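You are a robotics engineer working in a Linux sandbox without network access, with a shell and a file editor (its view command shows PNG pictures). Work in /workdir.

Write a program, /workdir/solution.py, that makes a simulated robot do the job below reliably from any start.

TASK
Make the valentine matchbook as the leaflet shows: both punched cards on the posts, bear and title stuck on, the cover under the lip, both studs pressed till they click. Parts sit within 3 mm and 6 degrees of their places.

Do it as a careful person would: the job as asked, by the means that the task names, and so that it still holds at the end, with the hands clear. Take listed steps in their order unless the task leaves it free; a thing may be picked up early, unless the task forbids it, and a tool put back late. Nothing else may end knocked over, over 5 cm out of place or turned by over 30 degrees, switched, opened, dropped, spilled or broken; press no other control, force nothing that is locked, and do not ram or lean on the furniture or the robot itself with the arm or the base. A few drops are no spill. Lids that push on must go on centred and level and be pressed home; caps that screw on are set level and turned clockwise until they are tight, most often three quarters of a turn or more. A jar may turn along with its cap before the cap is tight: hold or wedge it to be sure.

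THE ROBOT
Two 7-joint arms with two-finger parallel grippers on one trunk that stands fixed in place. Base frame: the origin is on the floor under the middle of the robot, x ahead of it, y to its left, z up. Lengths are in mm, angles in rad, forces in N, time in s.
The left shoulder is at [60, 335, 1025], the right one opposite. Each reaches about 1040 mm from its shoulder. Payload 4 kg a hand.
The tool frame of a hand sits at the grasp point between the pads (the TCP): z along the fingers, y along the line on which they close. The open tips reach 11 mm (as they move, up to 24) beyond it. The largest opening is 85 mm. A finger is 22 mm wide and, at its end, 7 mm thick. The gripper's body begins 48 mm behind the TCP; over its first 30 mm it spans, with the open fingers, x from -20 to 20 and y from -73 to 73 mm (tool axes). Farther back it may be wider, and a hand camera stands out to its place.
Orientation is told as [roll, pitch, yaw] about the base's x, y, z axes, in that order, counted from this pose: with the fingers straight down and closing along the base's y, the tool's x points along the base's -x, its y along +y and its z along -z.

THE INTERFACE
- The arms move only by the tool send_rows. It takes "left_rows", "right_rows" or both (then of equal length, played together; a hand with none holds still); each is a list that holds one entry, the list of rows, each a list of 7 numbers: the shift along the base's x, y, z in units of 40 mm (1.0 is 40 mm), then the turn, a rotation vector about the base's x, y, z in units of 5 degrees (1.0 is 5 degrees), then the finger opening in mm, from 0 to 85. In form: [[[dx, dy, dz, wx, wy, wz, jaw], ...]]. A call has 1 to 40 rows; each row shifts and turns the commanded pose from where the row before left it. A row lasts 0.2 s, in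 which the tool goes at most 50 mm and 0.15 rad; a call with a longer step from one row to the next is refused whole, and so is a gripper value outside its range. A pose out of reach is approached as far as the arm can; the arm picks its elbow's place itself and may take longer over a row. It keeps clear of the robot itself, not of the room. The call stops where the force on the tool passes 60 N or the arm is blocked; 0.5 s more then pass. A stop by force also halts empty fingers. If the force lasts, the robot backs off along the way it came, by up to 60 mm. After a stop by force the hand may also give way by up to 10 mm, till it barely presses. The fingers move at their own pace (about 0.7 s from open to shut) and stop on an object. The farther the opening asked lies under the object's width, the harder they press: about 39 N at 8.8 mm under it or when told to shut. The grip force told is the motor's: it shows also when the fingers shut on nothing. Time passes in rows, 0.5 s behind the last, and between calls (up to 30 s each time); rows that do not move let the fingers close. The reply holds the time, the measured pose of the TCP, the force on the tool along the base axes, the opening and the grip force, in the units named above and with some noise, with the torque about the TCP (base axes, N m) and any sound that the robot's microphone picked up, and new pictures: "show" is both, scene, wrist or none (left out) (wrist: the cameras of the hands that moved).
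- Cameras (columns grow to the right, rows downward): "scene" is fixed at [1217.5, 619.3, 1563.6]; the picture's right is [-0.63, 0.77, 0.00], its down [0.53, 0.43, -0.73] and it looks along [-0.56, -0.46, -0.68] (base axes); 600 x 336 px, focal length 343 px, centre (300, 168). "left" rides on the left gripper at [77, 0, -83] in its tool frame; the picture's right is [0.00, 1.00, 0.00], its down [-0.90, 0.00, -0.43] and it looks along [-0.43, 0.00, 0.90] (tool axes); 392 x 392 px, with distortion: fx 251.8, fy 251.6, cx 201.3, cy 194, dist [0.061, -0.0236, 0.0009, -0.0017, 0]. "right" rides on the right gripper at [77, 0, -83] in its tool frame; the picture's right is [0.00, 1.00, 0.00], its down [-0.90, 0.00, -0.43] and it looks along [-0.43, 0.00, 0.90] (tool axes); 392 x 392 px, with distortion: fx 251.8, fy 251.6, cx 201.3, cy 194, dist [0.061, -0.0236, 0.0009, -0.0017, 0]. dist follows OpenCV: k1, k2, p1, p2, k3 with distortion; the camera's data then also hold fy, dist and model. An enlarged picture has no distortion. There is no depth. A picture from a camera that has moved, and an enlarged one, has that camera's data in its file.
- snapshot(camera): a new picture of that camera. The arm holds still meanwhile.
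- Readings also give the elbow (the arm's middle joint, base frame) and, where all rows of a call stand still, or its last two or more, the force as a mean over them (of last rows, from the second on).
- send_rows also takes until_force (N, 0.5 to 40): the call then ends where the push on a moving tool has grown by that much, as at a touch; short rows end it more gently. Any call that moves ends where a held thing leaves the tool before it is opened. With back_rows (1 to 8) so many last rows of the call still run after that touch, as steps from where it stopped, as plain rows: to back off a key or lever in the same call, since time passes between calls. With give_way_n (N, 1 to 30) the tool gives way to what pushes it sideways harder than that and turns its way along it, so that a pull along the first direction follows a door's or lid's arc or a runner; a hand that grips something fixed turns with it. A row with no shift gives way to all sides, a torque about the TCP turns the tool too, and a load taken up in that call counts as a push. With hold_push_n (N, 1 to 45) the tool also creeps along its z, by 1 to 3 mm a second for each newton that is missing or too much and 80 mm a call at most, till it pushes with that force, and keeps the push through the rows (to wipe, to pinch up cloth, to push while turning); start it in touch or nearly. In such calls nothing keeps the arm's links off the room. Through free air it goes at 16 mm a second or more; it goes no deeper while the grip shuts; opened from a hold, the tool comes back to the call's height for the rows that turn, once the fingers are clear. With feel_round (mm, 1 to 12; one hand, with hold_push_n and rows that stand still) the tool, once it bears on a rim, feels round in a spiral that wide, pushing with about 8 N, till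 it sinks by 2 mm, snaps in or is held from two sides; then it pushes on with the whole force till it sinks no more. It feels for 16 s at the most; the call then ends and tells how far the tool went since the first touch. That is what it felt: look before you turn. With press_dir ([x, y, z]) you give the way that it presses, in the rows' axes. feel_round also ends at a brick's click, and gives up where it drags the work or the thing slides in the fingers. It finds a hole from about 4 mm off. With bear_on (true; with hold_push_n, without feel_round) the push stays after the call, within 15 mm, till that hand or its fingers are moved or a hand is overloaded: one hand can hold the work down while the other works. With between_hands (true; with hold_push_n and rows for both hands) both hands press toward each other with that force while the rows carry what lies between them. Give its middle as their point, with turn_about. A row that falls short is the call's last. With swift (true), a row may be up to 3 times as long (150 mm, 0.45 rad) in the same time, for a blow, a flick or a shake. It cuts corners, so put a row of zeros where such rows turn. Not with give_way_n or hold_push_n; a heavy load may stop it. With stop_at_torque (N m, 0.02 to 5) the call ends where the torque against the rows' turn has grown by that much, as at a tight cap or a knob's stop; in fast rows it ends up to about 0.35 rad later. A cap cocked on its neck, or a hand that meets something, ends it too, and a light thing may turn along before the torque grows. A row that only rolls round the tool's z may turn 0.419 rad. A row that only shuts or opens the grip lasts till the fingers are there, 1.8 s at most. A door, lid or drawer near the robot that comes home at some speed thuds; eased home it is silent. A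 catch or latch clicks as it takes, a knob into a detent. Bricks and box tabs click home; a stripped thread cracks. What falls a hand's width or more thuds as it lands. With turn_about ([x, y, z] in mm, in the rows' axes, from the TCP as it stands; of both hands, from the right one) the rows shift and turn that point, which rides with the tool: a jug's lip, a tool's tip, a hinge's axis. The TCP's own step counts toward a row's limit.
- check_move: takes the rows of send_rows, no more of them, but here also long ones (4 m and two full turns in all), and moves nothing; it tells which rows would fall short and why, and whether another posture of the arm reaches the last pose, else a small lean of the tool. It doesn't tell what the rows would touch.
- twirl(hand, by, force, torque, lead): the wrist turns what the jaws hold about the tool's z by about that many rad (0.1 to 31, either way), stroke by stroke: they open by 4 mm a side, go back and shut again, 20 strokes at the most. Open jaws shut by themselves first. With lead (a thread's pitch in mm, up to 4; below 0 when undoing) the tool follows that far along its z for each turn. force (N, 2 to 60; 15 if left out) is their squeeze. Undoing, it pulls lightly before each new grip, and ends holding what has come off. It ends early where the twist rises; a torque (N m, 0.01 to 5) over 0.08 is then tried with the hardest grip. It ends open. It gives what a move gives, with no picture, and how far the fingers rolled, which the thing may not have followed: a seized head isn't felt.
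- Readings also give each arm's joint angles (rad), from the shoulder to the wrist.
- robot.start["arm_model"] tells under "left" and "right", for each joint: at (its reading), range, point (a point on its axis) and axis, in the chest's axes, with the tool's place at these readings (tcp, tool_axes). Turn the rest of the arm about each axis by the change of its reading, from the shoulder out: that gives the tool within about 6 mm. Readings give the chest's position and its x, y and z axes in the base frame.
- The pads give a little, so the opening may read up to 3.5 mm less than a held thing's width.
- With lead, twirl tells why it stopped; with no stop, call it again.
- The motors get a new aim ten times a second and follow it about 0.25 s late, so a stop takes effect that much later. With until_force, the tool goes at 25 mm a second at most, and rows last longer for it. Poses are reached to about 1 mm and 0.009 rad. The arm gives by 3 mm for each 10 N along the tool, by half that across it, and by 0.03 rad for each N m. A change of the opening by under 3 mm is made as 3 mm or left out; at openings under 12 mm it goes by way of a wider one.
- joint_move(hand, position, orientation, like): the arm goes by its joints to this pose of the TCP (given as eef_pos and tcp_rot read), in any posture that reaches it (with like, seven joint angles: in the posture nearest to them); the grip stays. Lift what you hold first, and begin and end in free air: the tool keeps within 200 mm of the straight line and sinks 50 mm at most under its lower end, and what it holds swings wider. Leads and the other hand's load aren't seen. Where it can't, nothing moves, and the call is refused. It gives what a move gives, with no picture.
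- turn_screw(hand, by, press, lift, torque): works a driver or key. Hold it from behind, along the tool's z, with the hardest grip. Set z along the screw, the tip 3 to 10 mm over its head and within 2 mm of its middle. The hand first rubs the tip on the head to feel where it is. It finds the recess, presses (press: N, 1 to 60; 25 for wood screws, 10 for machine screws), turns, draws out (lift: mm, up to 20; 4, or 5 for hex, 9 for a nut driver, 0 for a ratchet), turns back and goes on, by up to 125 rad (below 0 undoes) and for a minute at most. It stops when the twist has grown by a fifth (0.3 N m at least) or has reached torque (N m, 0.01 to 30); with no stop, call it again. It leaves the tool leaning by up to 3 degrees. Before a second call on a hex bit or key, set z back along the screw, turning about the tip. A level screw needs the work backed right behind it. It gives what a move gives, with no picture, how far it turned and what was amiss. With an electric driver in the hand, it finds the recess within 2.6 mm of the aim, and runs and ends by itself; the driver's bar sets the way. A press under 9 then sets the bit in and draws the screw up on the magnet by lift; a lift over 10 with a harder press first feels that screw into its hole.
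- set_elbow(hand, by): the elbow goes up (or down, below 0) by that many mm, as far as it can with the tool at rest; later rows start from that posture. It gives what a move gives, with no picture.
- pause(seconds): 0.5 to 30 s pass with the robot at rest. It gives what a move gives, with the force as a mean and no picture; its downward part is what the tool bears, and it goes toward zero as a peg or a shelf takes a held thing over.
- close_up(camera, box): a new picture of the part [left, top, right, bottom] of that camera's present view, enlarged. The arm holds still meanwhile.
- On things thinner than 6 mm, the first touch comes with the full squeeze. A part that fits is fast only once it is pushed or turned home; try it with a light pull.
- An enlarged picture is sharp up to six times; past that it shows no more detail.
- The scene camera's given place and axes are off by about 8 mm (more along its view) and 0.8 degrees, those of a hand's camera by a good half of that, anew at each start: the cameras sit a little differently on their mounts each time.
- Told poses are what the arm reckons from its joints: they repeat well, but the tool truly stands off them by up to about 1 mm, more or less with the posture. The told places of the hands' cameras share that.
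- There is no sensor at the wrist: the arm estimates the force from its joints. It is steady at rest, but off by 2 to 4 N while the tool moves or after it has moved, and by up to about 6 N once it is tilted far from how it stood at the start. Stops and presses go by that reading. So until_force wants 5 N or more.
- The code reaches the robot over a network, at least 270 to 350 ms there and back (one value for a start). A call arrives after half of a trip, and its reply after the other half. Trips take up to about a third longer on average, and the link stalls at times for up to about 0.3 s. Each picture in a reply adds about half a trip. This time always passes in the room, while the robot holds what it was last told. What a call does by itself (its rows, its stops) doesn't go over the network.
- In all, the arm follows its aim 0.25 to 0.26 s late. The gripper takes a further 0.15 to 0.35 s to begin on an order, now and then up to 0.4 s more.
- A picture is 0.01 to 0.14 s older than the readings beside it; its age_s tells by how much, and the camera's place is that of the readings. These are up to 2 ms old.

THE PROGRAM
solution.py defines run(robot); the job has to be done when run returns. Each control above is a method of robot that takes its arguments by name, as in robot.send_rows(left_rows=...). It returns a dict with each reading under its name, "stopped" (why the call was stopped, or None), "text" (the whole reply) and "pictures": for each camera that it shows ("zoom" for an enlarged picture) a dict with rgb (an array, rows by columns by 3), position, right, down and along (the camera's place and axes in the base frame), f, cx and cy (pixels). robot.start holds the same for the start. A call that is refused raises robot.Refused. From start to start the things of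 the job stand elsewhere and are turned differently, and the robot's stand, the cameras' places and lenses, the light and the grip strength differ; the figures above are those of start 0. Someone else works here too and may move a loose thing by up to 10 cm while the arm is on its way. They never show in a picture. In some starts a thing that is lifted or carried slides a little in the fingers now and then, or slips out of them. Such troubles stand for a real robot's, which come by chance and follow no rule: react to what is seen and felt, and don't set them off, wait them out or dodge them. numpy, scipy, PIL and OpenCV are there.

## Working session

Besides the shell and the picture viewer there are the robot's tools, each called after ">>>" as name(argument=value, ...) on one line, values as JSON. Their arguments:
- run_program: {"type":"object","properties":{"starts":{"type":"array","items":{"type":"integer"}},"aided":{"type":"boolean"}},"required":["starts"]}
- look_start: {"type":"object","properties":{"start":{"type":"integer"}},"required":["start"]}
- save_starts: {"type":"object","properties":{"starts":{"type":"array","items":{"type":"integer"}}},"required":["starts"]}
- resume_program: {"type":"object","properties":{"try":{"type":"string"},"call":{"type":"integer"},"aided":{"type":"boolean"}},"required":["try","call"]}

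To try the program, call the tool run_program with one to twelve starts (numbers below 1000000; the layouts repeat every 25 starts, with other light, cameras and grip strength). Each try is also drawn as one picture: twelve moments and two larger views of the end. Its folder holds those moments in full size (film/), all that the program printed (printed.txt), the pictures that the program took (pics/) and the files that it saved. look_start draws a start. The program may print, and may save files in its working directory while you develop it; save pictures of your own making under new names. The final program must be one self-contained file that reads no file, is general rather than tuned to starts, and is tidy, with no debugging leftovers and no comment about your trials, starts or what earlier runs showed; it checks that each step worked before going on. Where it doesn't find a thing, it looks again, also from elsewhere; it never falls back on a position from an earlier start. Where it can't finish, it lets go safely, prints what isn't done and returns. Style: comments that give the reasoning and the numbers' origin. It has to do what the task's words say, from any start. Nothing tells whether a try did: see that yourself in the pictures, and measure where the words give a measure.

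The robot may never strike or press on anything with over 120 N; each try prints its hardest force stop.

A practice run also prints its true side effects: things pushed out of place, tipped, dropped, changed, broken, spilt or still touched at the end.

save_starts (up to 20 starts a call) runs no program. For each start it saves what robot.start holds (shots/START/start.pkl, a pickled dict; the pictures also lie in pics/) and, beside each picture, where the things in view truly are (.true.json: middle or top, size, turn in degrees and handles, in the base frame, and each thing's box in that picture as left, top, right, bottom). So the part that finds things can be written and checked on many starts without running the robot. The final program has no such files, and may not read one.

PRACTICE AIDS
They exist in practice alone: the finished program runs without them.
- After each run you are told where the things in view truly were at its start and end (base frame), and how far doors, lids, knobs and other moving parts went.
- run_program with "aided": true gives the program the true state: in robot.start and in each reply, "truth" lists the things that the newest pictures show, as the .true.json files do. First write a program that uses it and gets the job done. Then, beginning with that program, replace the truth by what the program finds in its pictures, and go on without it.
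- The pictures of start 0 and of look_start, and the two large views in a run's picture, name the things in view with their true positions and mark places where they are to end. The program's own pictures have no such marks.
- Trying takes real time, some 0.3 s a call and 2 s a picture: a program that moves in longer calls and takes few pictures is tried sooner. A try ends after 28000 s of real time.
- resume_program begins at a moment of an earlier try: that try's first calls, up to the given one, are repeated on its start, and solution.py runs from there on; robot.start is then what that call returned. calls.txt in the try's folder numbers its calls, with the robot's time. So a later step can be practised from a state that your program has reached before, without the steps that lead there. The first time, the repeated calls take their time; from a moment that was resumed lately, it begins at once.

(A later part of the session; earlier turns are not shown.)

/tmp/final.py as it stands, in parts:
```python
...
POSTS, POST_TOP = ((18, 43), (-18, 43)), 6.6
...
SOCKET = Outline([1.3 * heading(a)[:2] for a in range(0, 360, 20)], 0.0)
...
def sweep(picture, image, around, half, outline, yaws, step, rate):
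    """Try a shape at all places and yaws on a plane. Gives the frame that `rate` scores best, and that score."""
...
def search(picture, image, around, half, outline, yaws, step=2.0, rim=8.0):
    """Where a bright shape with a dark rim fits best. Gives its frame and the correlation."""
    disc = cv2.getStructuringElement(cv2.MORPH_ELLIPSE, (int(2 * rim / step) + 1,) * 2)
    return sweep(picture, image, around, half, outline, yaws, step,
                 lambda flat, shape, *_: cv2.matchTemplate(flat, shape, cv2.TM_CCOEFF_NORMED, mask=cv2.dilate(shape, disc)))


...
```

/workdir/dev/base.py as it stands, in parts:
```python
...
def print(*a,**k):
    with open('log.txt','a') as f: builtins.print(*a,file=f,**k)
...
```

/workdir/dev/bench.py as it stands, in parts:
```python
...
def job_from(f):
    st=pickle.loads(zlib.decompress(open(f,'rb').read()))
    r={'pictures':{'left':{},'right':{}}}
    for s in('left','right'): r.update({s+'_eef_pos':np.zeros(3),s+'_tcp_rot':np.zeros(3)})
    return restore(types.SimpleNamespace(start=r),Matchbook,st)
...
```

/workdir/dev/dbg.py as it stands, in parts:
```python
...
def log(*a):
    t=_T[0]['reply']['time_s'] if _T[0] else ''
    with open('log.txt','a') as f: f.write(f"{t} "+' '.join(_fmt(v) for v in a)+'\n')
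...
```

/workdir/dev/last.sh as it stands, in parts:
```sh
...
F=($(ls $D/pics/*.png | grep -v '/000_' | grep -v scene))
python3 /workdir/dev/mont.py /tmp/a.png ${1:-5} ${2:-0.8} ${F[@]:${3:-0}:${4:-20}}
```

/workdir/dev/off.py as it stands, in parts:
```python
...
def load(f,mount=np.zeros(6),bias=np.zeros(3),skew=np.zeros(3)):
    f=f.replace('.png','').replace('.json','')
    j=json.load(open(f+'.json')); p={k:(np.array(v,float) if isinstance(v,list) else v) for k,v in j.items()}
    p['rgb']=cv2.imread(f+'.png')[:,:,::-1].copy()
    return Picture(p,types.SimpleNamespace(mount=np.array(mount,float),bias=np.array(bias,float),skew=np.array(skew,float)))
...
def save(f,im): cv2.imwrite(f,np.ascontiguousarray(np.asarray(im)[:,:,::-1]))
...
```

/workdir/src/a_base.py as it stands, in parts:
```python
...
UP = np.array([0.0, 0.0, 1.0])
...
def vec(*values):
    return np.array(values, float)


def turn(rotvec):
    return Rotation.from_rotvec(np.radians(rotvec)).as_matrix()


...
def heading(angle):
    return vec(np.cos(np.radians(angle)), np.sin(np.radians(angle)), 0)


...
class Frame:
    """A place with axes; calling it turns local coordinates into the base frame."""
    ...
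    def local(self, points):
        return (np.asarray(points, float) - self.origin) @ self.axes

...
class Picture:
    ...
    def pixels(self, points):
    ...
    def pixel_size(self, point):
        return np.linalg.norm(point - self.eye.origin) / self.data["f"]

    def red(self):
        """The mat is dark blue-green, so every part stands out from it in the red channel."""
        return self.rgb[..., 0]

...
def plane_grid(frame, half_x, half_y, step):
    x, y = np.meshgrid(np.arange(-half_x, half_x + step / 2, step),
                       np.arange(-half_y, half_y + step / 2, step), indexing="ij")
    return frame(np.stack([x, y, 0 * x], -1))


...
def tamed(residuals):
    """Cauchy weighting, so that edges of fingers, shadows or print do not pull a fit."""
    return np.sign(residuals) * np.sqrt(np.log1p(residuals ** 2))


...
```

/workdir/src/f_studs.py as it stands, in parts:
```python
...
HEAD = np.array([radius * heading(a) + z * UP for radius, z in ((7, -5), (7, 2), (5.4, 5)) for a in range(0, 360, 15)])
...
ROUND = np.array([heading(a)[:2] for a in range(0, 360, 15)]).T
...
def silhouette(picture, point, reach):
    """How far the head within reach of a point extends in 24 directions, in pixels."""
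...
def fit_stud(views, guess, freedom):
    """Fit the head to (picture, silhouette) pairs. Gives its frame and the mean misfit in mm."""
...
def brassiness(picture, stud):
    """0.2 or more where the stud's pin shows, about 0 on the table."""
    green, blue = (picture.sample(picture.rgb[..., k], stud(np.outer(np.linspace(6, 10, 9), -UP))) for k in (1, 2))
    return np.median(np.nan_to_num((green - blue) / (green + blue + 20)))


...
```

```bash
cd /workdir; cat > dev/t_stud.py <<'E'
exec(open('/workdir/dev/bench.py').read())
def inspections(pattern):
    for d in sorted(glob.glob('/workdir/runs/'+pattern)):
        sts=sorted(glob.glob(d+'/s*setup.st'))
        if not sts: continue
        j=job_from(sts[0]); L=open(d+'/log.txt').read().split('\n')
        Z=[float(c.split()[1]) for c in open(d+'/calls.txt') if 'close_up' in c]
        F=sorted(glob.glob(d+'/pics/*_zoom.png'),key=lambda f:int(f.split('/')[-1].split('_')[0]))
        for i,l in enumerate(L):
            m=re.match(r'([\d.]+) stud (\[.*?\]) (\[.*?\])',l)
            if m:
                k=sum(z<=float(m.group(1)) for z in Z); a=j.right
                yield d[-10:],float(m.group(1)),j,j.board(np.array(eval(m.group(2)))),np.array(eval(m.group(3))),[load(f,a.mount,a.bias,a.skew) for f in F[k-1:k+1]]
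E
cat > /tmp/t.py <<'E'
exec(open('/workdir/dev/t_stud.py').read())
ims=[]
for d,t,j,pt,ax,P in inspections('047_start[23][76]'):
    if 930<t<1100: continue
    print(d,t,j.board.local(pt),ax)
    col=[]
    for p in P:
        u=p.pixels(pt); h=int(14/p.pixel_size(pt)); u=np.clip(u.astype(int),h,392-h)
        im=cv2.resize(p.rgb[u[1]-h:u[1]+h,u[0]-h:u[0]+h].astype(np.uint8),(190,190)); cv2.putText(im,str(t),(3,14),0,.5,(255,255,0)); col.append(im)
    ims.append(np.vstack(col))
save('/tmp/a.png',np.hstack(ims))
E
python3 /tmp/t.py
```

```text
47_start26 110.1 [-52.18  82.19   0.  ] [-0. -0.  1.]
47_start26 157.9 [ 81.88 -25.22   0.  ] [-0. -0.  1.]
47_start27 120.5 [  84.25 -115.7     0.  ] [-0. -0.  1.]
47_start27 174.1 [-128.79 -237.26   -8.  ] [-0.  0.  1.]
47_start27 777.1 [ -70.4  -182.61    0.  ] [-0.  0.  1.]
47_start27 928.0 [ -74.88 -182.15   -4.  ] [-1.   -0.06  0.  ]
47_start27 1102.0 [ -74.35 -182.4     0.  ] [-0.  0.  1.]
47_start27 1369.9 [ -74.66 -161.14    7.  ] [-0.99 -0.1   0.  ]
47_start27 1643.2 [ -74.65 -139.2    -4.  ] [ 0.03 -1.    0.  ]
47_start36 110.5 [-81.    14.57   0.  ] [-0. -0.  1.]
47_start36 156.9 [ 79.19 -59.59   0.  ] [-0.  0.  1.]
47_start36 247.6 [ -86.23 -254.27   -6.  ] [ 0. -0. -1.]
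47_start36 282.1 [-71.19 -70.47  -6.  ] [ 0. -0. -1.]
47_start36 318.1 [-72.21 -69.16  -4.  ] [ 0.03 -1.    0.  ]
```

View /tmp/a.png

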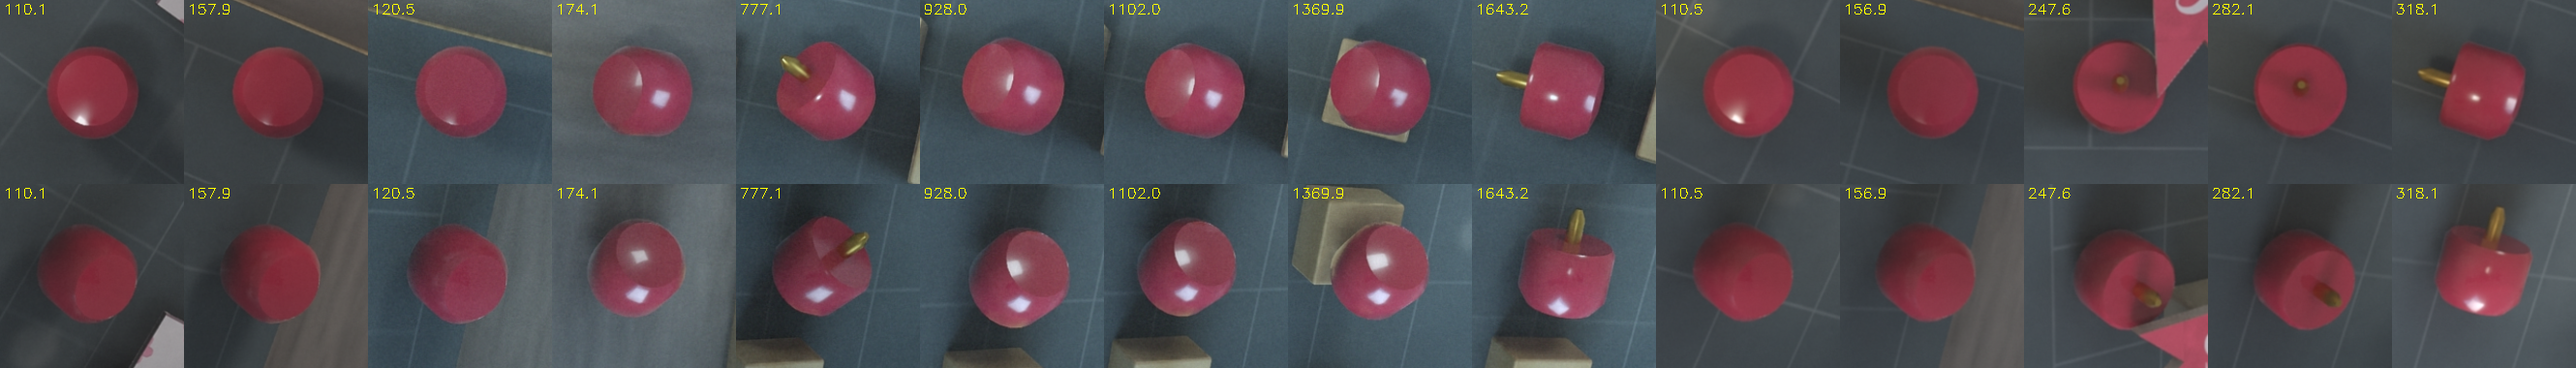

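```bash
cd /workdir; cat > /tmp/t.py <<'E'
exec(open('/workdir/dev/t_stud.py').read())
def shape_fit(views,guess,free=8,head=HEAD):
    def moved(c): return Frame(guess.origin,turn(c)@guess.axes)
    B=np.vstack([ROUND,np.ones(24)]).T; Q=np.eye(24)-B@np.linalg.pinv(B)
    def errors(c): return np.concatenate([Q@((p.pixels(moved(c)(head))@ROUND).max(0)-e)*p.pixel_size(guess.origin) for p,e in views])
    c=least_squares(lambda c:np.r_[tamed(errors(c)/0.15),c/vec(free,free,30)],np.zeros(3),method='lm').x
    return moved(c),np.abs(errors(c)).mean()
def pin(p,stud):
    return stud.local(p.eye.origin)[2]<0.42*np.linalg.norm(p.eye.origin-stud.origin)
for d,t,j,pt,ax,P in inspections('04[67]_*'):
    if 930<t<1100: continue
    V=[(p,silhouette(p,pt,20)) for p in P]
    out=[]
    for tilt in (0,43,90,137,180):
        R=[shape_fit(V,Frame(pt,turn(tilt*heading(a))),0.01) for a in (range(0,360,45) if tilt%180 else [0])]
        R=[(e,max([brassiness(p,s) for p,_ in V if pin(p,s)],default=np.nan),s) for s,e in R]
        e,b,s=min(R,key=lambda r:r[0]-(0.05 if np.isnan(r[1]) else np.clip(r[1],0,.2)/2))
        out.append(f'{tilt}:{e:.2f}/{b:.2f}')
    print(d[-8:],t,' '.join(out))
E
time python3 /tmp/t.py
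```

```text
_start13 112.2 0:0.07/nan 43:0.21/nan 90:0.34/-0.02 137:0.19/-0.08 180:0.08/-0.08
_start13 160.3 0:0.06/nan 43:0.21/nan 90:0.33/-0.01 137:0.19/-0.08 180:0.08/-0.08
_start14 112.5 0:0.07/nan 43:0.22/nan 90:0.39/-0.01 137:0.18/-0.08 180:0.09/-0.10
_start14 160.5 0:0.14/nan 43:0.22/nan 90:0.37/0.01 137:0.18/-0.08 180:0.13/-0.10
_start15 128.7 0:0.07/nan 43:0.22/nan 90:0.35/-0.02 137:0.20/-0.05 180:0.08/-0.09
_start15 174.7 0:0.11/nan 43:0.21/nan 90:0.39/-0.03 137:0.19/-0.06 180:0.11/-0.07
_start16 111.5 0:0.11/nan 43:0.22/nan 90:0.35/-0.02 137:0.20/-0.05 180:0.08/-0.10
_start16 160.3 0:0.08/nan 43:0.21/nan 90:0.37/-0.04 137:0.19/-0.08 180:0.09/-0.10
6_start7 115.9 0:0.08/nan 43:0.21/nan 90:0.39/-0.03 137:0.18/-0.07 180:0.10/-0.11
6_start7 180.5 0:0.41/nan 43:0.36/nan 90:0.18/0.25 137:0.37/-0.09 180:0.40/-0.09
6_start7 224.1 0:0.40/nan 43:0.36/nan 90:0.19/0.22 137:0.36/-0.10 180:0.38/-0.12
_start26 110.1 0:0.07/nan 43:0.20/nan 90:0.35/-0.02 137:0.18/-0.07 180:0.06/-0.08
_start26 157.9 0:0.10/nan 43:0.21/nan 90:0.39/-0.02 137:0.19/-0.09 180:0.10/-0.09
_start27 120.5 0:0.10/nan 43:0.21/nan 90:0.38/-0.05 137:0.18/-0.10 180:0.10/-0.12
_start27 174.1 0:0.41/nan 43:0.12/nan 90:0.38/-0.03 137:0.18/-0.07 180:0.39/-0.08
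_start27 777.1 0:0.33/nan 43:0.23/nan 90:0.41/-0.05 137:0.14/0.24 180:0.33/-0.09
_start27 928.0 0:0.41/nan 43:0.13/nan 90:0.42/-0.05 137:0.19/-0.07 180:0.38/-0.07
_start27 1102.0 0:0.40/nan 43:0.12/nan 90:0.40/-0.05 137:0.19/-0.07 180:0.37/-0.08
_start27 1369.9 0:0.38/nan 43:0.11/nan 90:0.39/-0.05 137:0.19/-0.08 180:0.36/-0.11
_start27 1643.2 0:0.41/nan 43:0.34/nan 90:0.20/0.25 137:0.35/-0.13 180:0.39/-0.12
_start29 114.5 0:0.08/nan 43:0.21/nan 90:0.41/0.04 137:0.17/-0.07 180:0.10/-0.10
_start29 160.8 0:0.09/nan 43:0.21/nan 90:0.38/-0.02 137:0.18/-0.10 180:0.10/-0.09
_start33 126.1 0:0.11/nan 43:0.21/nan 90:0.32/0.03 137:0.19/-0.08 180:0.09/0.25
_start33 162.8 0:0.08/nan 43:0.20/nan 90:0.34/-0.01 137:0.18/-0.08 180:0.07/0.26
_start33 198.2 0:0.39/nan 43:0.36/nan 90:0.19/0.30 137:0.38/-0.08 180:0.39/-0.08
_start33 246.3 0:0.09/nan 43:0.21/nan 90:0.38/0.02 137:0.18/-0.07 180:0.10/-0.07
_start34 109.4 0:0.09/nan 43:0.20/nan 90:0.34/-0.02 137:0.18/-0.07 180:0.09/-0.10
_start34 156.1 0:0.10/nan 43:0.20/nan 90:0.37/-0.01 137:0.18/-0.07 180:0.10/-0.10
_start35 112.4 0:0.06/nan 43:0.22/nan 90:0.36/-0.02 137:0.20/-0.05 180:0.07/-0.10
_start35 156.2 0:0.08/nan 43:0.20/nan 90:0.36/-0.04 137:0.18/-0.06 180:0.07/-0.09
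_start36 110.5 0:0.07/nan 43:0.22/nan 90:0.39/-0.03 137:0.19/-0.05 180:0.09/-0.09
_start36 156.9 0:0.10/nan 43:0.21/nan 90:0.38/-0.03 137:0.23/-0.10 180:0.11/-0.09
_start36 247.6 0:0.24/nan 43:0.23/nan 90:0.27/-0.04 137:0.28/-0.10 180:0.19/0.17
_start36 282.1 0:0.11/nan 43:0.22/nan 90:0.33/-0.03 137:0.19/-0.09 180:0.08/0.23
_start36 318.1 0:0.40/nan 43:0.35/nan 90:0.19/0.27 137:0.37/-0.09 180:0.38/-0.08
_start43 123.2 0:0.07/nan 43:0.20/nan 90:0.41/-0.03 137:0.18/-0.03 180:0.06/-0.09
_start43 183.7 0:0.32/nan 43:0.34/nan 90:0.13/0.24 137:0.36/0.28 180:0.33/-0.08
_start43 217.5 0:0.38/nan 43:0.36/nan 90:0.19/0.27 137:0.37/-0.10 180:0.38/-0.09
real	0m15.792s
user	0m15.630s
sys	0m0.377s
```

```bash
cd /workdir; cat > /tmp/t.py <<'E'
exec(open('/workdir/dev/t_stud.py').read())
B=np.vstack([ROUND,np.ones(24)]).T; Q=np.eye(24)-B@np.linalg.pinv(B)
def shape_fit(views,guess,free=8,head=HEAD):
    def moved(c): return Frame(guess.origin,turn(c)@guess.axes)
    def errors(c): return np.concatenate([Q@((p.pixels(moved(c)(head))@ROUND).max(0)-e)*p.pixel_size(guess.origin) for p,e in views])
    c=least_squares(lambda c:np.r_[tamed(errors(c)/0.15),c/vec(free,free,30)],np.zeros(3),method='lm').x
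    return moved(c),errors(c)
def pin(p,stud):
    return stud.local(p.eye.origin)[2]<0.42*np.linalg.norm(p.eye.origin-stud.origin)
D=[]
for d,t,j,pt,ax,P in inspections('04[67]_*'):
    if 930<t<1100 or t==247.6: continue
    V=[(p,silhouette(p,pt,20)) for p in P]; R=[]
    for tilt in (0,43,90,137,180):
        for a in (range(0,360,45) if tilt%180 else [0]):
            s,e=shape_fit(V,Frame(pt,turn(tilt*heading(a))),0.01); b=max([brassiness(p,s) for p,_ in V if pin(p,s)],default=np.nan)
            R.append((np.abs(e).mean()-(0.05 if np.isnan(b) else np.clip(b,0,.2)/2),tilt,s))
    _,tilt,s=min(R,key=lambda r:r[0])
    if tilt or len(D)<5: D.append((V,s,tilt,j))
def head(c): return np.array([r*heading(a)+z*UP for r,z in ((7,-c[0]),(7,c[1]),(c[2],c[0])) for a in range(0,360,15)])
c=least_squares(lambda c:np.concatenate([shape_fit(V,s,0.01,head(c))[1] for V,s,*_ in D]),[5,2,5.4],diff_step=0.02,loss='soft_l1',f_scale=.15,max_nfev=8).x
print(c)
for V,s,tilt,j in D:
    s2,e=shape_fit(V,s,10,head(c)); HEAD=head(c); f=fit_stud(V,s,vec(20,20,20,.01,.01,.01))
    print(tilt,round(np.abs(shape_fit(V,s,.01,head(c))[1]).mean(),2),'free tilt',np.degrees(np.arccos(s2.axes[2,2])).round(),round(np.abs(e).mean(),2),'z',j.board.local(f[0].origin)[2].round(1),f[1].round(2))
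E
time python3 /tmp/t.py; sed -n '/CHECKPOINT setup/,/CHECKPOINT parked/p' runs/047_start36/log.txt | grep -v -E " rest |rated" | cut -c1-150 | sed -n 10,60p
```

```text
[5.35504742 2.84418259 5.17565173]
0 0.07 free tilt 2.0 0.06 z -1.5 0.3
0 0.06 free tilt 2.0 0.05 z -1.1 0.27
0 0.08 free tilt 2.0 0.07 z -1.4 0.29
0 0.15 free tilt 5.0 0.09 z -9.4 0.38
0 0.06 free tilt 1.0 0.06 z -0.8 0.35
90 0.12 free tilt 93.0 0.1 z -13.0 0.41
90 0.15 free tilt 95.0 0.14 z -4.8 0.42
43 0.12 free tilt 41.0 0.12 z -11.8 0.61
137 0.14 free tilt 129.0 0.11 z -4.8 0.47
43 0.13 free tilt 41.0 0.12 z -3.8 0.5
43 0.13 free tilt 42.0 0.12 z -3.8 0.48
43 0.1 free tilt 41.0 0.09 z 4.6 0.51
90 0.15 free tilt 91.0 0.14 z -5.5 0.44
180 0.09 free tilt 175.0 0.06 z -14.8 0.31
180 0.07 free tilt 179.0 0.05 z -6.7 0.26
90 0.15 free tilt 92.0 0.15 z -4.8 0.41
180 0.08 free tilt 177.0 0.06 z -6.7 0.33
90 0.15 free tilt 95.0 0.13 z -6.0 0.4
90 0.11 free tilt 92.0 0.1 z -4.4 0.39
90 0.15 free tilt 89.0 0.15 z -5.3 0.41
148.1    TRUE red press stud:[615, -240, 770] y-20.0 t0
148.1 see stud [-0.4, 0.07, -0.0] [-0.0, -0.0, -0.0] 0.20
156.9 stud [79.19, -59.59, -0.0] [-0.0, 0.0, 1.0] error 0.27 ground -12.19
156.9 plan right [36.0, -0.11, -90.18] [36.0, -0.11, -90.18] [-75.0, -205.0, 5.5]
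160.7 see stud [-0.13, 0.7, -0.0] [-0.0, -0.0, -0.0] 0.17
172.3    REPLY right stopped in row 10 (right hand): the held thing left the tool; the commanded pose is now the measured one q [-46.0, 75.0, -70.0, 7
172.3 TROUBLE something slipped out of the right hand
172.3    TRUE red press stud:[604, -335, 766] y-70.0 t180 | red press stud:[615, -240, 770] y-20.0 t0
181.4 strays [-86.32, -254.37, -2.0]
187.9 TROUBLE no stud is to be seen where one should be
187.9    TRUE red press stud:[604, -335, 766] y-70.0 t180 | red press stud:[615, -240, 770] y-20.0 t0
200.0 strays [-86.19, -254.09, -2.0]
206.4 TROUBLE no stud is to be seen where one should be
206.4    TRUE red press stud:[604, -335, 766] y-70.0 t180 | red press stud:[615, -240, 770] y-20.0 t0
218.5 strays [-86.37, -253.93, -2.0]
224.8 TROUBLE no stud is to be seen where one should be
224.8    TRUE red press stud:[604, -335, 766] y-70.0 t180 | red press stud:[615, -240, 770] y-20.0 t0
236.9 strays [-86.18, -254.27, -2.0]
247.6 stud [-86.23, -254.27, -6.0] [0.0, -0.0, -1.0] error 0.45 ground -11.91
247.6 plan right [19.33, 5.12, -75.18] [20.0, -0.06, -90.18] [-72.0, -70.0, -4.0]
253.5 see stud [0.21, 0.54, -0.0] [-0.0, -0.0, -0.0] 0.52
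282.1 stud [-71.19, -70.47, -6.0] [0.0, -0.0, -1.0] error 0.22 ground -11.13
282.1 plan right [60.0, -0.19, -90.18] [-30.0, 0.09, -90.18] [-72.0, -70.0, -4.0]
287.2 see stud [-0.47, 1.46, -0.0] [0.0, 0.0, -0.0] 0.38
318.1 stud [-72.21, -69.16, -4.0] [0.03, -1.0, 0.0] error 0.26 ground -12.35
318.1 plan right [59.98, 1.59, -88.48] [-25.93, 15.08, -120.18] [-75.0, -205.0, 5.5]
322.4 see stud [-0.22, 1.09, -0.0] [0.0, -0.0, 0.94] 0.28
337.7    TRUE red press stud:[603, -305, 781] y51.0 t1 | red press stud:[615, -240, 770] y-20.0 t0
337.7 holder <[-74.52, -205.33, -2.78] y0.15 t0.0> 1.00
349.8 in holder 5.29 [-1.3, -0.4, 6.3]
355.3    TRUE red press stud:[615, -240, 770] y-20.0 t0 | red press stud:[615, -285, 770] y51.0 t0
355.3 see stud [-0.37, 1.1, -0.0] [0.0, -0.0, -0.0] 0.60
363.7 strays
363.7 CHECKPOINT parked
real	0m25.837s
user	0m25.872s
sys	0m0.272s
```

```bash
cd /workdir; sed -n '/CHECKPOINT blue/,/CHECKPOINT pink/p' runs/047_start43/log.txt | grep -v -E " rest |rated" | cut -c1-130 | sed -n '1,32p;58,90p'; grep -h -E "entered|pressed .*\] \[" runs/047_start{26,29,33,34,35,36,43}/log.txt | grep -A1 entered | grep -v "^--" | cut -d' ' -f2- | paste - - | cut -c1-150
```

```text
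317.7 CHECKPOINT blue
330.4 card <[0.01, -0.65, -1.35] y0.00 t0.1> [-0.05, 0.04, 0.0] 1.00
330.4 locate pink card <[34.04, -245.65, 0.85] y2.00 t0.1> 0.94
337.6 gripped right [0.0, -10.0, 0.0] 3.80 58.10 17.30 [0.03, -0.08, 0.34] [0.4, -1.1, -1.1]
342.1 card <[-0.0, -0.4, 0.45] y0.07 t1.1> [0.05, 1.05, 0.06] 0.75
346.2 book <[0.14, 0.74, -0.78] y0.08 t0.0> 58
346.2 socket [16.9, 43.5, 6.6] 0.69
346.2 socket [-17.8, 42.5, 6.6] 0.78
346.2 card <[-0.01, -0.05, 0.04] y-0.18 t0.0> [0.02, -0.02, -0.18] 0.47
352.0 above [-0.4, 43.16, 8.36]
354.1 card <[0.06, 0.08, -0.0] y0.08 t1.2> [1.18, 0.3, 0.08] 0.47
354.1 holes [0.31, 43.67, 6.39]
357.9 card <[-0.19, 0.07, 0.7] y0.32 t1.6> [1.54, 0.41, 0.31] 0.73
362.1 book <[-0.51, 0.86, -0.67] y0.11 t0.0> 55
362.1 socket [16.9, 42.7, 6.6] 0.65
362.1 socket [-17.8, 41.5, 6.6] 0.80
362.1 card <[0.08, 0.08, 0.03] y-0.17 t0.1> [0.01, 0.15, -0.17] 0.51
367.9 above [-0.54, 42.94, 9.55]
370.0 card <[-0.0, 0.02, -0.01] y-0.01 t0.7> [0.68, 0.15, -0.01] 0.46
370.0 holes [0.07, 43.46, 6.62]
374.3 card <[-0.19, 0.05, -0.12] y0.24 t0.7> [0.66, 0.06, 0.23] 0.75
378.2 book <[-0.39, 1.04, -0.56] y0.14 t0.0> 68
378.2 socket [16.8, 42.7, 6.6] 0.59
378.2 socket [-17.8, 41.4, 6.6] 0.79
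378.2 card <[0.66, 0.04, 0.06] y-0.03 t0.3> [0.02, -0.3, -0.03] 0.51
384.0 above [-0.05, 43.01, 8.68]
386.0 card <[-0.39, -0.03, -0.01] y0.11 t1.4> [1.43, 0.19, 0.11] 0.48
386.0 holes [-0.39, 43.64, 7.63]
389.8 card <[-0.15, -0.15, -0.28] y0.02 t0.5> [0.27, 0.38, 0.02] 0.76
393.8 book <[-1.08, 1.35, -0.94] y0.25 t0.0> 66
393.8 socket [16.8, 42.4, 6.6] 0.55
393.8 socket [-17.8, 41.1, 6.6] 0.78
463.2 found pink card <[34.83, -245.31, 1.44] y1.68 t0.5> [0.47, -0.19, 0.0] 0.96
463.2    TRUE pink card:[675, -225, 771] y-178.0 t0
468.3 card <[-0.43, 0.56, -0.24] y-0.03 t0.6> [-0.56, 0.3, -0.03] 0.99
468.3 locate pink card <[34.42, -245.77, 1.2] y1.66 t0.1> 0.95
475.8 gripped right [0.0, -10.0, 0.0] 3.80 58.10 21.60 [0.29, -0.77, 0.57] [0.4, -1.1, 0.0]
480.3 card <[-0.02, -0.28, -0.09] y0.03 t0.8> [0.15, -0.81, 0.03] 0.75
484.3 book <[-2.72, -1.05, -0.61] y-0.82 t0.0> 36
484.3 socket [17.3, 43.8, 6.6] 0.70
484.3 socket [-17.6, 42.1, 6.6] 0.85
484.3 card <[0.31, 0.49, -0.0] y-0.27 t0.3> [0.0, 0.28, -0.27] 0.48
489.9 above [0.27, 43.49, 8.56]
492.1 card <[-0.24, -0.06, -0.01] y-0.03 t0.4> [0.42, 0.1, -0.03] 0.44
492.1 holes [-0.14, 43.25, 4.55]
496.6 book <[-1.8, -1.51, -0.86] y0.08 t0.0> 113
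496.6 card <[-0.99, 0.64, -1.0] y-0.57 t0.2> [-0.18, -0.1, -0.57] 0.73
496.6 misplaced pink card <[-0.99, 0.64, -1.0] y-0.57 t0.2>
496.6 CHECKPOINT pink
entered [0.61, 0.19, -3.73] [-3.1, 0.0, 7.0]	pressed [0.84, 0.65, -4.7] [-5.0, -1.7, 16.3]
entered [-0.01, 0.11, -2.97] [-2.7, -0.9, 5.7]	pressed [0.48, 0.74, -4.23] [-2.7, -1.0, 14.3]
entered [0.23, 0.2, -1.95] [2.1, -0.4, 4.8]	pressed [0.68, 0.52, -3.11] [1.7, -0.6, 15.3]
entered [-0.25, 0.07, -2.5] [1.9, 0.5, 5.1]	pressed [0.93, 0.3, -3.88] [2.0, -0.2, 14.3]
entered [0.77, -0.06, -3.15] [1.7, 1.1, 6.0]	pressed [1.35, 0.64, -4.52] [1.7, 1.0, 14.5]
entered [0.44, 0.58, -1.6] [1.6, -0.5, 4.9]	pressed [1.02, 0.95, -2.86] [1.0, -0.1, 13.1]
entered [0.93, -0.52, -2.44] [-1.5, 1.7, 6.5]	pressed [0.91, -0.05, -3.71] [-2.1, 1.9, 16.0]
entered [0.13, 0.88, -2.78] [0.1, 1.3, 6.7]	pressed [1.08, 1.34, -4.15] [0.5, 1.0, 15.1]
entered [0.9, -0.15, -2.48] [1.5, -0.2, 2.3]	pressed [0.94, 0.05, -4.22] [1.3, 0.5, 13.6]
entered [-0.79, 1.02, -2.94] [3.5, 1.2, 3.7]	pressed [-0.15, 0.95, -4.21] [3.0, 1.1, 13.5]
entered [0.34, 0.49, -2.57] [-2.9, -2.2, 6.5]	pressed [0.93, 0.75, -3.64] [-3.0, -2.5, 15.5]
entered [-0.05, -0.03, -2.6] [-4.0, -1.9, 6.3]	pressed [0.59, 0.46, -3.98] [-3.9, -1.8, 13.1]
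entered [0.83, -0.26, -2.58] [-0.9, -0.8, 6.9]	pressed [1.44, 0.3, -3.65] [-3.2, -1.6, 15.8]
entered [0.35, -0.02, -3.02] [-0.4, -0.1, 6.3]	pressed [1.08, 0.54, -4.17] [0.2, 1.1, 17.0]
```

```bash
cd /workdir; for d in runs/047_start*; do echo $d; sed -n '/CHECKPOINT parked/,/CHECKPOINT pink/p' $d/log.txt | grep -E "socket|holes" | cut -d' ' -f2- | sed 's/socket //; s/, 6.6\]/]/' | paste - - - | head -5; done; cat > /tmp/t.py <<'E'
exec(open('/workdir/dev/bench.py').read())
def zoom_at(d,t,j,side='right'):
    Z=[float(c.split()[1]) for c in open(d+'/calls.txt') if 'close_up' in c]
    F=sorted(glob.glob(d+'/pics/*_zoom.png'),key=lambda f:int(f.split('/')[-1].split('_')[0])); a=getattr(j,side)
    return load(F[sum(z<=t for z in Z)],a.mount,a.bias,a.skew)
open('/workdir/dev/bench.py','a').write('''def zoom_at(d,t,j,side='right'):
    Z=[float(c.split()[1]) for c in open(d+'/calls.txt') if 'close_up' in c]
    F=sorted(glob.glob(d+'/pics/*_zoom.png'),key=lambda f:int(f.split('/')[-1].split('_')[0])); a=getattr(j,side)
    return load(F[sum(z<=t for z in Z)],a.mount,a.bias,a.skew)
''')
d='/workdir/runs/047_start43'; j=job_from(glob.glob(d+'/s*blue.st')[0])
save('/tmp/a.png',np.hstack([cv2.resize(zoom_at(d,t,j).rgb.astype(np.uint8),None,fx=1.6,fy=1.6,interpolation=cv2.INTER_CUBIC) for t in (346.2,354.1,492.1)]))
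E
python3 /tmp/t.py
```

```text
runs/047_start26
[17.6, 43.7] 0.76	[-17.8, 43.6] 0.90	holes [-0.2, 42.73, 3.74]
[17.8, 43.7] 0.80	[-17.9, 43.5] 0.89	holes [0.31, 43.42, 4.64]
runs/047_start27
[18.0, 43.3] 0.76	[-17.9, 43.3] 0.83	holes [0.28, 43.32, 4.39]
[17.8, 42.9] 0.79	[-17.8, 42.7] 0.89	holes [-0.12, 43.32, 3.65]
runs/047_start29
[17.9, 42.9] 0.79	[-17.8, 43.0] 0.84	holes [0.22, 43.17, 4.82]
[17.7, 42.9] 0.70	[-17.8, 42.7] 0.83	holes [0.63, 42.51, 3.99]
runs/047_start33
[17.6, 41.8] 0.75	[-17.8, 41.7] 0.89	holes [0.2, 42.95, 3.69]
[17.8, 44.5] 0.71	[-17.9, 44.4] 0.85	holes [0.44, 42.8, 4.99]
runs/047_start34
[17.8, 42.9] 0.76	[-17.8, 42.7] 0.91	holes [-0.12, 43.19, 4.29]
[17.6, 43.5] 0.76	[-17.8, 43.3] 0.87	holes [-0.34, 43.27, 5.15]
runs/047_start35
[17.8, 43.8] 0.79	[-17.8, 43.6] 0.89	holes [-0.51, 43.36, 3.71]
[17.8, 42.7] 0.75	[-17.9, 42.5] 0.83	holes [-0.24, 43.06, 3.52]
runs/047_start36
[17.8, 43.0] 0.79	[-17.8, 43.0] 0.85	holes [-0.02, 42.61, 4.82]
[17.7, 42.7] 0.77	[-17.8, 42.6] 0.89	holes [0.16, 43.55, 4.86]
runs/047_start43
[16.8, 44.9] 0.65	[-17.7, 44.0] 0.74	holes [-0.21, 43.08, 3.46]
[16.9, 43.5] 0.69	[-17.8, 42.5] 0.78	holes [0.31, 43.67, 6.39]
[16.9, 42.7] 0.65	[-17.8, 41.5] 0.80	holes [0.07, 43.46, 6.62]
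[16.8, 42.7] 0.59	[-17.8, 41.4] 0.79	holes [-0.39, 43.64, 7.63]
[16.8, 42.4] 0.55	[-17.8, 41.1] 0.78	holes [0.96, 43.47, 6.69]
```

View /tmp/a.png

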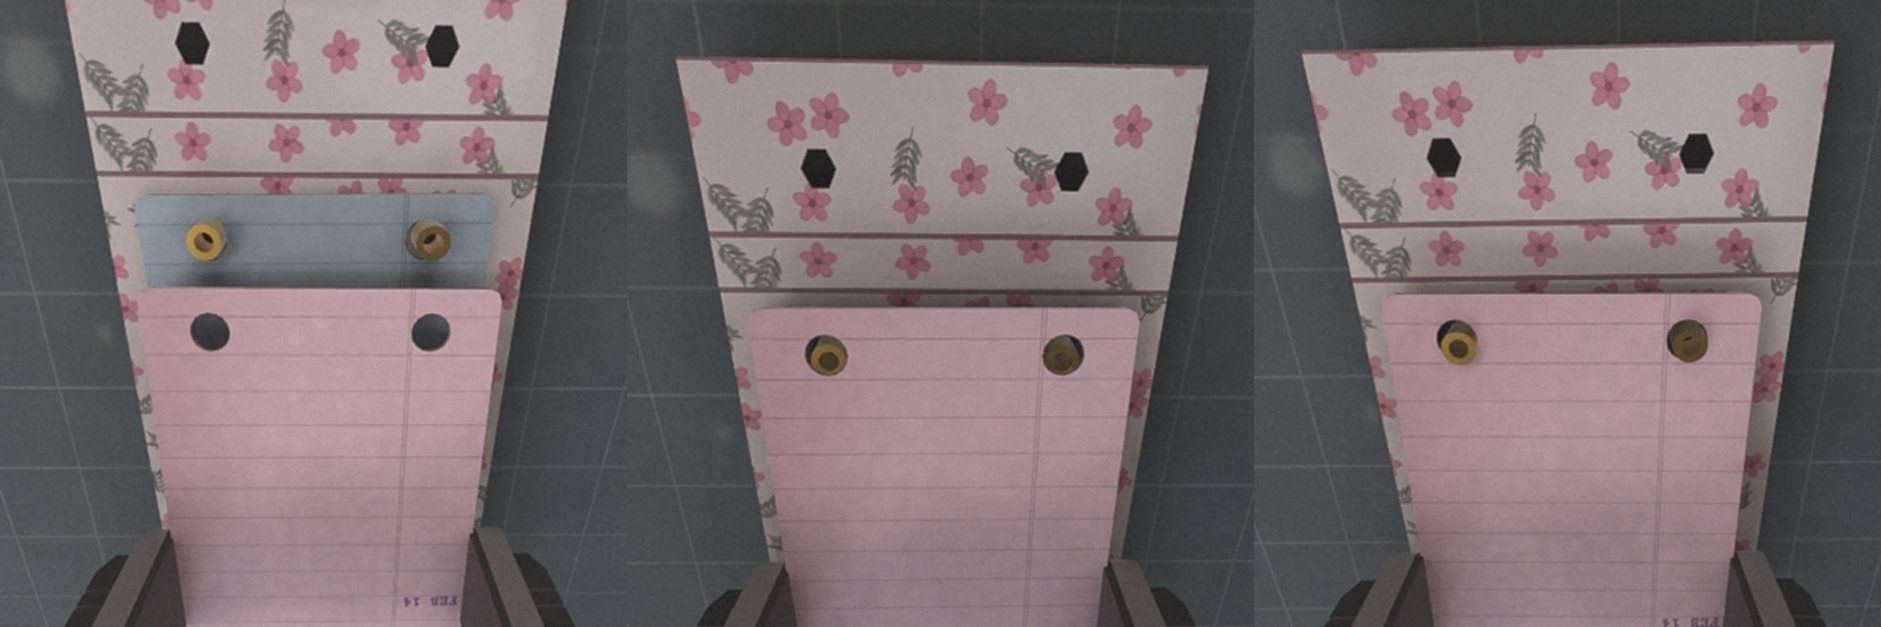

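```bash
cd /workdir; cat > /tmp/t.py <<'E'
exec(open('/workdir/dev/bench.py').read())
def brass(p):
    r,g,b=cv2.split(cv2.GaussianBlur(p.rgb,(0,0),0.6)); return (g-b)/(g+b+20)
def ring(p,im,around,reach,r0=1.45,r1=2.45):
    def rate(flat,shape,size,yaw):
        r=np.linalg.norm(plane_grid(Frame((0,0,0)),size,size,0.1),axis=2)
        return cv2.matchTemplate(flat,np.float32((r>r0)&(r<r1)),cv2.TM_CCOEFF_NORMED,mask=np.float32(r<r1+0.7))
    return sweep(p,im,around,(4,reach),SOCKET,[0],0.1,rate)
ims=[]
for d in sorted(glob.glob('/workdir/runs/04[67]_*')):
    j=job_from(glob.glob(d+'/s*setup.st')[0]); side='right'; seen=set(); n=0
    for l in open(d+'/log.txt'):
        if 'gripped' in l: side=l.split()[2]
        if 'held stud' in l: side='right'
        m=re.match(r'([\d.]+) book <(\[.*?\]) y(\S+)',l)
        if m: j.book=j.board.moved((*eval(m.group(2))[:2],0),float(m.group(3))*UP)
        m=re.match(r'([\d.]+) socket (\[.*?\]) (\S+)',l)
        if m and m.group(1) not in seen:
            t=float(m.group(1)); seen.add(m.group(1)); p=zoom_at(d,t,j,side); x0=eval(m.group(2))[0]
            lip=any(q.startswith(m.group(1)+' held stud') for q in open(d+'/log.txt'))
            n+=1
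            if not lip and n>1 and not d.endswith('43'): continue
            if lip and d.endswith('27') and t>900: continue
            out=''
            for M in (lambda a:search(p,-p.red(),a,(4,5),SOCKET,[0],.1,.7),lambda a:search(p,-brass(p),a,(4,5),SOCKET,[0],.1,.7),lambda a:ring(p,brass(p),a,5)):
                R=[M(j.book.moved((x,43,POST_TOP))) for x in ([18*np.sign(x0)] if lip else (18,-18))]
                o=[j.book.local(f.origin)[:2] for f,s in R]
                out+=f' | {o[0].round(1)} {R[0][1]:.2f}' if lip else f' | m{((o[0]+o[1])/2-(0,43)).round(1)} d{(o[0]-o[1]-(36,0)).round(1)} {R[0][1]:.2f} {R[1][1]:.2f}'
            print(d[-2:],t,out)
E
python3 /tmp/t.py
```

```text
13 312.6  | m[-0.1  0.2] d[-0.5 -0.1] 0.80 0.88 | m[-0.1  0.3] d[-0.1 -0.1] 0.88 0.87 | m[0.  0.2] d[-0.3 -0.1] 0.83 0.80
14 265.2  | m[-0.2  0.2] d[-0.3  0. ] 0.89 0.88 | m[-0.2  0.2] d[-0.2  0. ] 0.91 0.86 | m[-0.2  0.2] d[-0.3  0. ] 0.85 0.80
15 309.0  | m[-0.9  0.6] d[-0.8  1.1] 0.62 0.88 | m[-0.5 -0. ] d[-0.   0.1] 0.81 0.81 | m[-0.5  0. ] d[-0.1  0. ] 0.81 0.73
16 297.1  | m[-0.  0.] d[-0.6 -0.1] 0.80 0.79 | m[-0.1 -0.2] d[0.  0.2] 0.88 0.86 | m[-0.  -0.1] d[-0.2  0. ] 0.83 0.80
t7 336.8  | m[-0.1 -0.6] d[-0.5 -0.1] 0.79 0.87 | m[-0.1 -0.5] d[-0.3  0. ] 0.87 0.90 | m[-0.1 -0.5] d[-0.3 -0.1] 0.84 0.84
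26 229.2  | m[-0.2  0.2] d[-0.6  0.1] 0.76 0.90 | m[-0.1  0.1] d[-0.4  0. ] 0.86 0.83 | m[-0.1  0.2] d[-0.5 -0. ] 0.80 0.77
26 508.4  | [18.7 44. ] 0.87 | [18.7 44.2] 0.90 | [18.7 44.3] 0.82
26 560.0  | [-17.3  44.1] 0.81 | [-17.3  44.3] 0.84 | [-17.3  44.1] 0.76
27 273.7  | m[-0.1  0.3] d[-0.1  0. ] 0.76 0.83 | m[0.  0.4] d[-0.4  0. ] 0.87 0.82 | m[-0.   0.5] d[-0.3  0. ] 0.67 0.68
27 554.9  | [19.5 43.7] 0.88 | [19.4 44. ] 0.90 | [19.4 43.9] 0.84
27 598.4  | [20.  45.9] 0.86 | [19.9 46.1] 0.89 | [19.9 46.1] 0.84
27 645.8  | [21.2 46.9] 0.86 | [21.2 47.1] 0.89 | [21.2 47.1] 0.83
27 691.0  | [21.7 47. ] 0.86 | [21.7 47.2] 0.89 | [21.7 47.2] 0.83
27 719.7  | [21.5 46.5] 0.85 | [21.5 46.8] 0.89 | [21.5 46.7] 0.83
27 852.0  | [-14.4  45. ] 0.84 | [-14.5  45.2] 0.88 | [-14.5  45.4] 0.79
27 895.3  | [-22.   45.9] 0.54 | [-20.9  41.1] 0.53 | [-17.3  43.5] 0.39
29 226.6  | m[ 0.  -0.2] d[-0.3 -0.1] 0.79 0.84 | m[ 0.  -0.1] d[-0.3  0. ] 0.87 0.89 | m[ 0.  -0.1] d[-0.3  0. ] 0.83 0.80
29 509.1  | [17.1 44.9] 0.87 | [17.  45.1] 0.89 | [17.1 45. ] 0.81
29 561.1  | [-18.6  45.9] 0.81 | [-18.6  45.9] 0.58 | [-18.6  45.7] 0.57
33 334.8  | m[-0.2 -1.3] d[-0.6  0.1] 0.75 0.89 | m[-0.2 -1.4] d[-0.4  0.2] 0.82 0.78 | m[-0.1 -1.3] d[-0.5  0.1] 0.73 0.75
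33 614.2  | [19.9 44.1] 0.88 | [19.9 44.4] 0.90 | [20.  44.4] 0.84
33 666.3  | [-16.1  45.3] 0.83 | [-16.1  45.5] 0.85 | [-16.   45.3] 0.77
34 228.1  | m[ 0.1 -0.5] d[-0.3  0.1] 0.76 0.90 | m[ 0.2 -0.4] d[-0.5 -0.2] 0.87 0.62 | m[ 0.1 -0.4] d[-0.6 -0.1] 0.65 0.58
34 496.7  | [19.7 43.3] 0.83 | [19.7 43.5] 0.88 | [19.8 43.8] 0.77
34 546.2  | [-16.9  43.2] 0.82 | [-16.8  43.4] 0.86 | [-16.8  43.2] 0.79
35 229.3  | m[-0.   0.7] d[-0.4  0.2] 0.79 0.89 | m[-0.1  0.5] d[-0.1  0.2] 0.87 0.57 | m[0.2 0.7] d[-0.6 -0.1] 0.84 0.61
35 498.3  | [19.  43.8] 0.86 | [19. 44.] 0.89 | [19. 44.] 0.84
35 548.8  | [-17.8  44. ] 0.83 | [-17.8  44.3] 0.84 | [-17.8  44. ] 0.77
36 382.6  | m[-0.  0.] d[-0.4  0. ] 0.79 0.85 | m[-0.   0.1] d[-0.2  0. ] 0.87 0.89 | m[-0.  0.] d[-0.3  0. ] 0.80 0.83
36 645.3  | [17.8 41.6] 0.87 | [17.9 41.8] 0.89 | [17.9 42.1] 0.80
36 694.3  | [-19.9  41.6] 0.85 | [-19.9  41.8] 0.87 | [-19.9  41.7] 0.80
43 305.2  | m[-0.5  1.2] d[-1.3  0.9] 0.66 0.73 | m[0.  0.6] d[-0.4  0.1] 0.81 0.87 | m[0.  0.7] d[-0.3 -0. ] 0.79 0.81
43 346.2  | m[-0.3 -0.2] d[-1.3  1.1] 0.69 0.79 | m[ 0.1 -0.8] d[-0.3  0.1] 0.79 0.84 | m[ 0.1 -0.7] d[-0.5 -0. ] 0.79 0.79
43 362.1  | m[-0.4 -1.1] d[-1.3  1.2] 0.65 0.79 | m[ 0.  -1.8] d[-0.4  0.1] 0.79 0.83 | m[ 0.  -1.7] d[-0.4  0. ] 0.76 0.76
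43 378.2  | m[-0.4 -1. ] d[-1.3  1.3] 0.59 0.79 | m[-0.  -1.8] d[-0.2  0.1] 0.79 0.85 | m[-0.  -1.6] d[-0.4  0.1] 0.73 0.77
43 393.8  | m[-0.5 -1.4] d[-1.3  1.4] 0.56 0.78 | m[ 0.  -2.1] d[-0.6  0.1] 0.80 0.85 | m[-0. -2.] d[-0.6  0.1] 0.72 0.76
43 409.1  | m[-0.2 -2.1] d[-0.9  1.4] 0.49 0.83 | m[-0.  -2.8] d[-0.4  0.1] 0.78 0.84 | m[-0.  -2.7] d[-0.5  0.1] 0.69 0.75
43 424.9  | m[-1.9 -1.6] d[-4.2  2.7] 0.50 0.78 | m[ 0.1 -3. ] d[-0.3 -0. ] 0.76 0.85 | m[-0.  -2.9] d[-0.5 -0. ] 0.68 0.75
43 484.3  | m[-0.1 -0.2] d[-1.1  1.8] 0.70 0.84 | m[ 0.2 -0.7] d[-0.3  0.7] 0.79 0.81 | m[ 0.2 -0.7] d[-0.5  0.6] 0.81 0.75
43 717.5  | [19.2 40.9] 0.90 | [19.1 41.4] 0.86 | [19.1 41.4] 0.85
43 770.0  | [-17.2  42.1] 0.88 | [-17.3  42.5] 0.84 | [-17.3  42.2] 0.77
```

```bash
cd /workdir; sed -i 's/for M in (lambda a:search(p,-p.red().*/for M in (lambda a:search(p,p.rgb[...,2]-p.rgb[...,1],a,(7,7),SOCKET,[0],.1,.7),lambda a:search(p,-brass2(p),a,(7,7),SOCKET,[0],.1,.7)):/; s/^def ring/def brass2(p):\n    r,g,b=cv2.split(cv2.GaussianBlur(p.rgb,(0,0),0.6)); return (g-b)\/(g+b+100)\ndef ring/' /tmp/t.py; python3 /tmp/t.py | cut -c1-120
```

```text
13 312.6  | m[-0.   0.2] d[-0.4 -0. ] 0.87 0.90 | m[-0.   0.3] d[-0.2 -0.1] 0.88 0.89
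14 265.2  | m[-0.2  0.2] d[-0.2  0. ] 0.90 0.90 | m[-0.2  0.2] d[-0.2  0. ] 0.91 0.89
15 309.0  | m[-0.6  0.1] d[-0.1  0.1] 0.81 0.90 | m[-0.6  0. ] d[-0.1  0. ] 0.82 0.88
16 297.1  | m[-0.1 -0.1] d[-0.3  0.1] 0.87 0.89 | m[-0.1 -0.2] d[-0.1  0.1] 0.88 0.88
t7 336.8  | m[-0.1 -0.5] d[-0.3 -0.1] 0.87 0.89 | m[-0.1 -0.5] d[-0.3 -0.1] 0.87 0.90
26 229.2  | m[-0.1  0.2] d[-0.4 -0. ] 0.86 0.90 | m[-0.1  0.2] d[-0.4 -0. ] 0.86 0.87
26 508.4  | [18.7 44.2] 0.87 | [18.7 44.2] 0.89
26 560.0  | [-17.3  44.3] 0.80 | [-17.3  44.3] 0.83
27 273.7  | m[-0.1  0.3] d[-0.1  0.1] 0.84 0.88 | m[-0.   0.3] d[-0.3  0.1] 0.87 0.89
27 554.9  | [19.4 43.9] 0.87 | [19.4 44. ] 0.89
27 598.4  | [19.9 46.1] 0.86 | [19.9 46.1] 0.89
27 645.8  | [21.2 47.1] 0.86 | [21.2 47.1] 0.88
27 691.0  | [21.7 47.2] 0.87 | [21.7 47.2] 0.89
27 719.7  | [21.5 46.7] 0.86 | [21.5 46.8] 0.88
27 852.0  | [-14.5  45.2] 0.84 | [-14.5  45.2] 0.87
27 895.3  | [-11.5  46.8] 0.84 | [-11.5  46.8] 0.87
29 226.6  | m[ 0.  -0.1] d[-0.3  0. ] 0.87 0.89 | m[ 0.  -0.1] d[-0.3  0. ] 0.88 0.90
29 509.1  | [17.1 45.1] 0.86 | [17.1 45.1] 0.89
29 561.1  | [-18.6  45.8] 0.60 | [-18.6  45.9] 0.59
33 334.8  | m[-0.1 -1.3] d[-0.5  0.1] 0.85 0.90 | m[-0.1 -1.4] d[-0.5  0.2] 0.84 0.85
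33 614.2  | [19.9 44.3] 0.87 | [19.9 44.4] 0.89
33 666.3  | [-16.1  45.5] 0.81 | [-16.1  45.5] 0.84
34 228.1  | m[ 0.1 -0.5] d[-0.3  0. ] 0.88 0.89 | m[ 0.1 -0.5] d[-0.3  0. ] 0.88 0.80
34 496.7  | [19.7 43.5] 0.84 | [19.7 43.5] 0.87
34 546.2  | [-16.8  43.4] 0.82 | [-16.8  43.4] 0.85
35 229.3  | m[0.1 0.7] d[-0.3  0.1] 0.87 0.91 | m[0.  0.6] d[-0.3  0. ] 0.87 0.81
35 498.3  | [19.  43.9] 0.85 | [19. 44.] 0.88
35 548.8  | [-17.8  44.2] 0.79 | [-17.8  44.2] 0.82
36 382.6  | m[-0.1  0.1] d[-0.3  0. ] 0.86 0.88 | m[0.  0.1] d[-0.2 -0.1] 0.87 0.89
36 645.3  | [17.8 41.8] 0.86 | [17.9 41.8] 0.88
36 694.3  | [-19.9  41.8] 0.83 | [-19.9  41.8] 0.86
43 305.2  | m[0.  0.8] d[-0.4  0.1] 0.73 0.87 | m[-0.   0.7] d[-0.4 -0. ] 0.80 0.89
43 346.2  | m[ 0.  -0.7] d[-0.6  0.1] 0.74 0.88 | m[ 0.1 -0.7] d[-0.5  0.1] 0.79 0.88
43 362.1  | m[-0.  -1.6] d[-0.5  0.2] 0.71 0.88 | m[ 0.  -1.7] d[-0.4  0.2] 0.79 0.89
43 378.2  | m[-0.  -1.7] d[-0.5  0.2] 0.69 0.88 | m[-0.  -1.7] d[-0.4  0.2] 0.79 0.88
43 393.8  | m[-0.1 -2. ] d[-0.7  0.1] 0.71 0.88 | m[-0.1 -2.1] d[-0.7  0.1] 0.80 0.89
43 409.1  | m[-0.  -2.8] d[-0.5  0.2] 0.68 0.88 | m[ 0.  -2.8] d[-0.4  0.2] 0.77 0.89
43 424.9  | m[-0. -3.] d[-0.5  0.1] 0.70 0.88 | m[ 0. -3.] d[-0.4 -0. ] 0.78 0.89
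43 484.3  | m[ 0.1 -0.6] d[-0.5  0.9] 0.74 0.90 | m[ 0.2 -0.7] d[-0.4  0.7] 0.78 0.89
43 717.5  | [19.1 41.3] 0.85 | [19.1 41.3] 0.86
43 770.0  | [-17.3  42.4] 0.82 | [-17.3  42.4] 0.84
```

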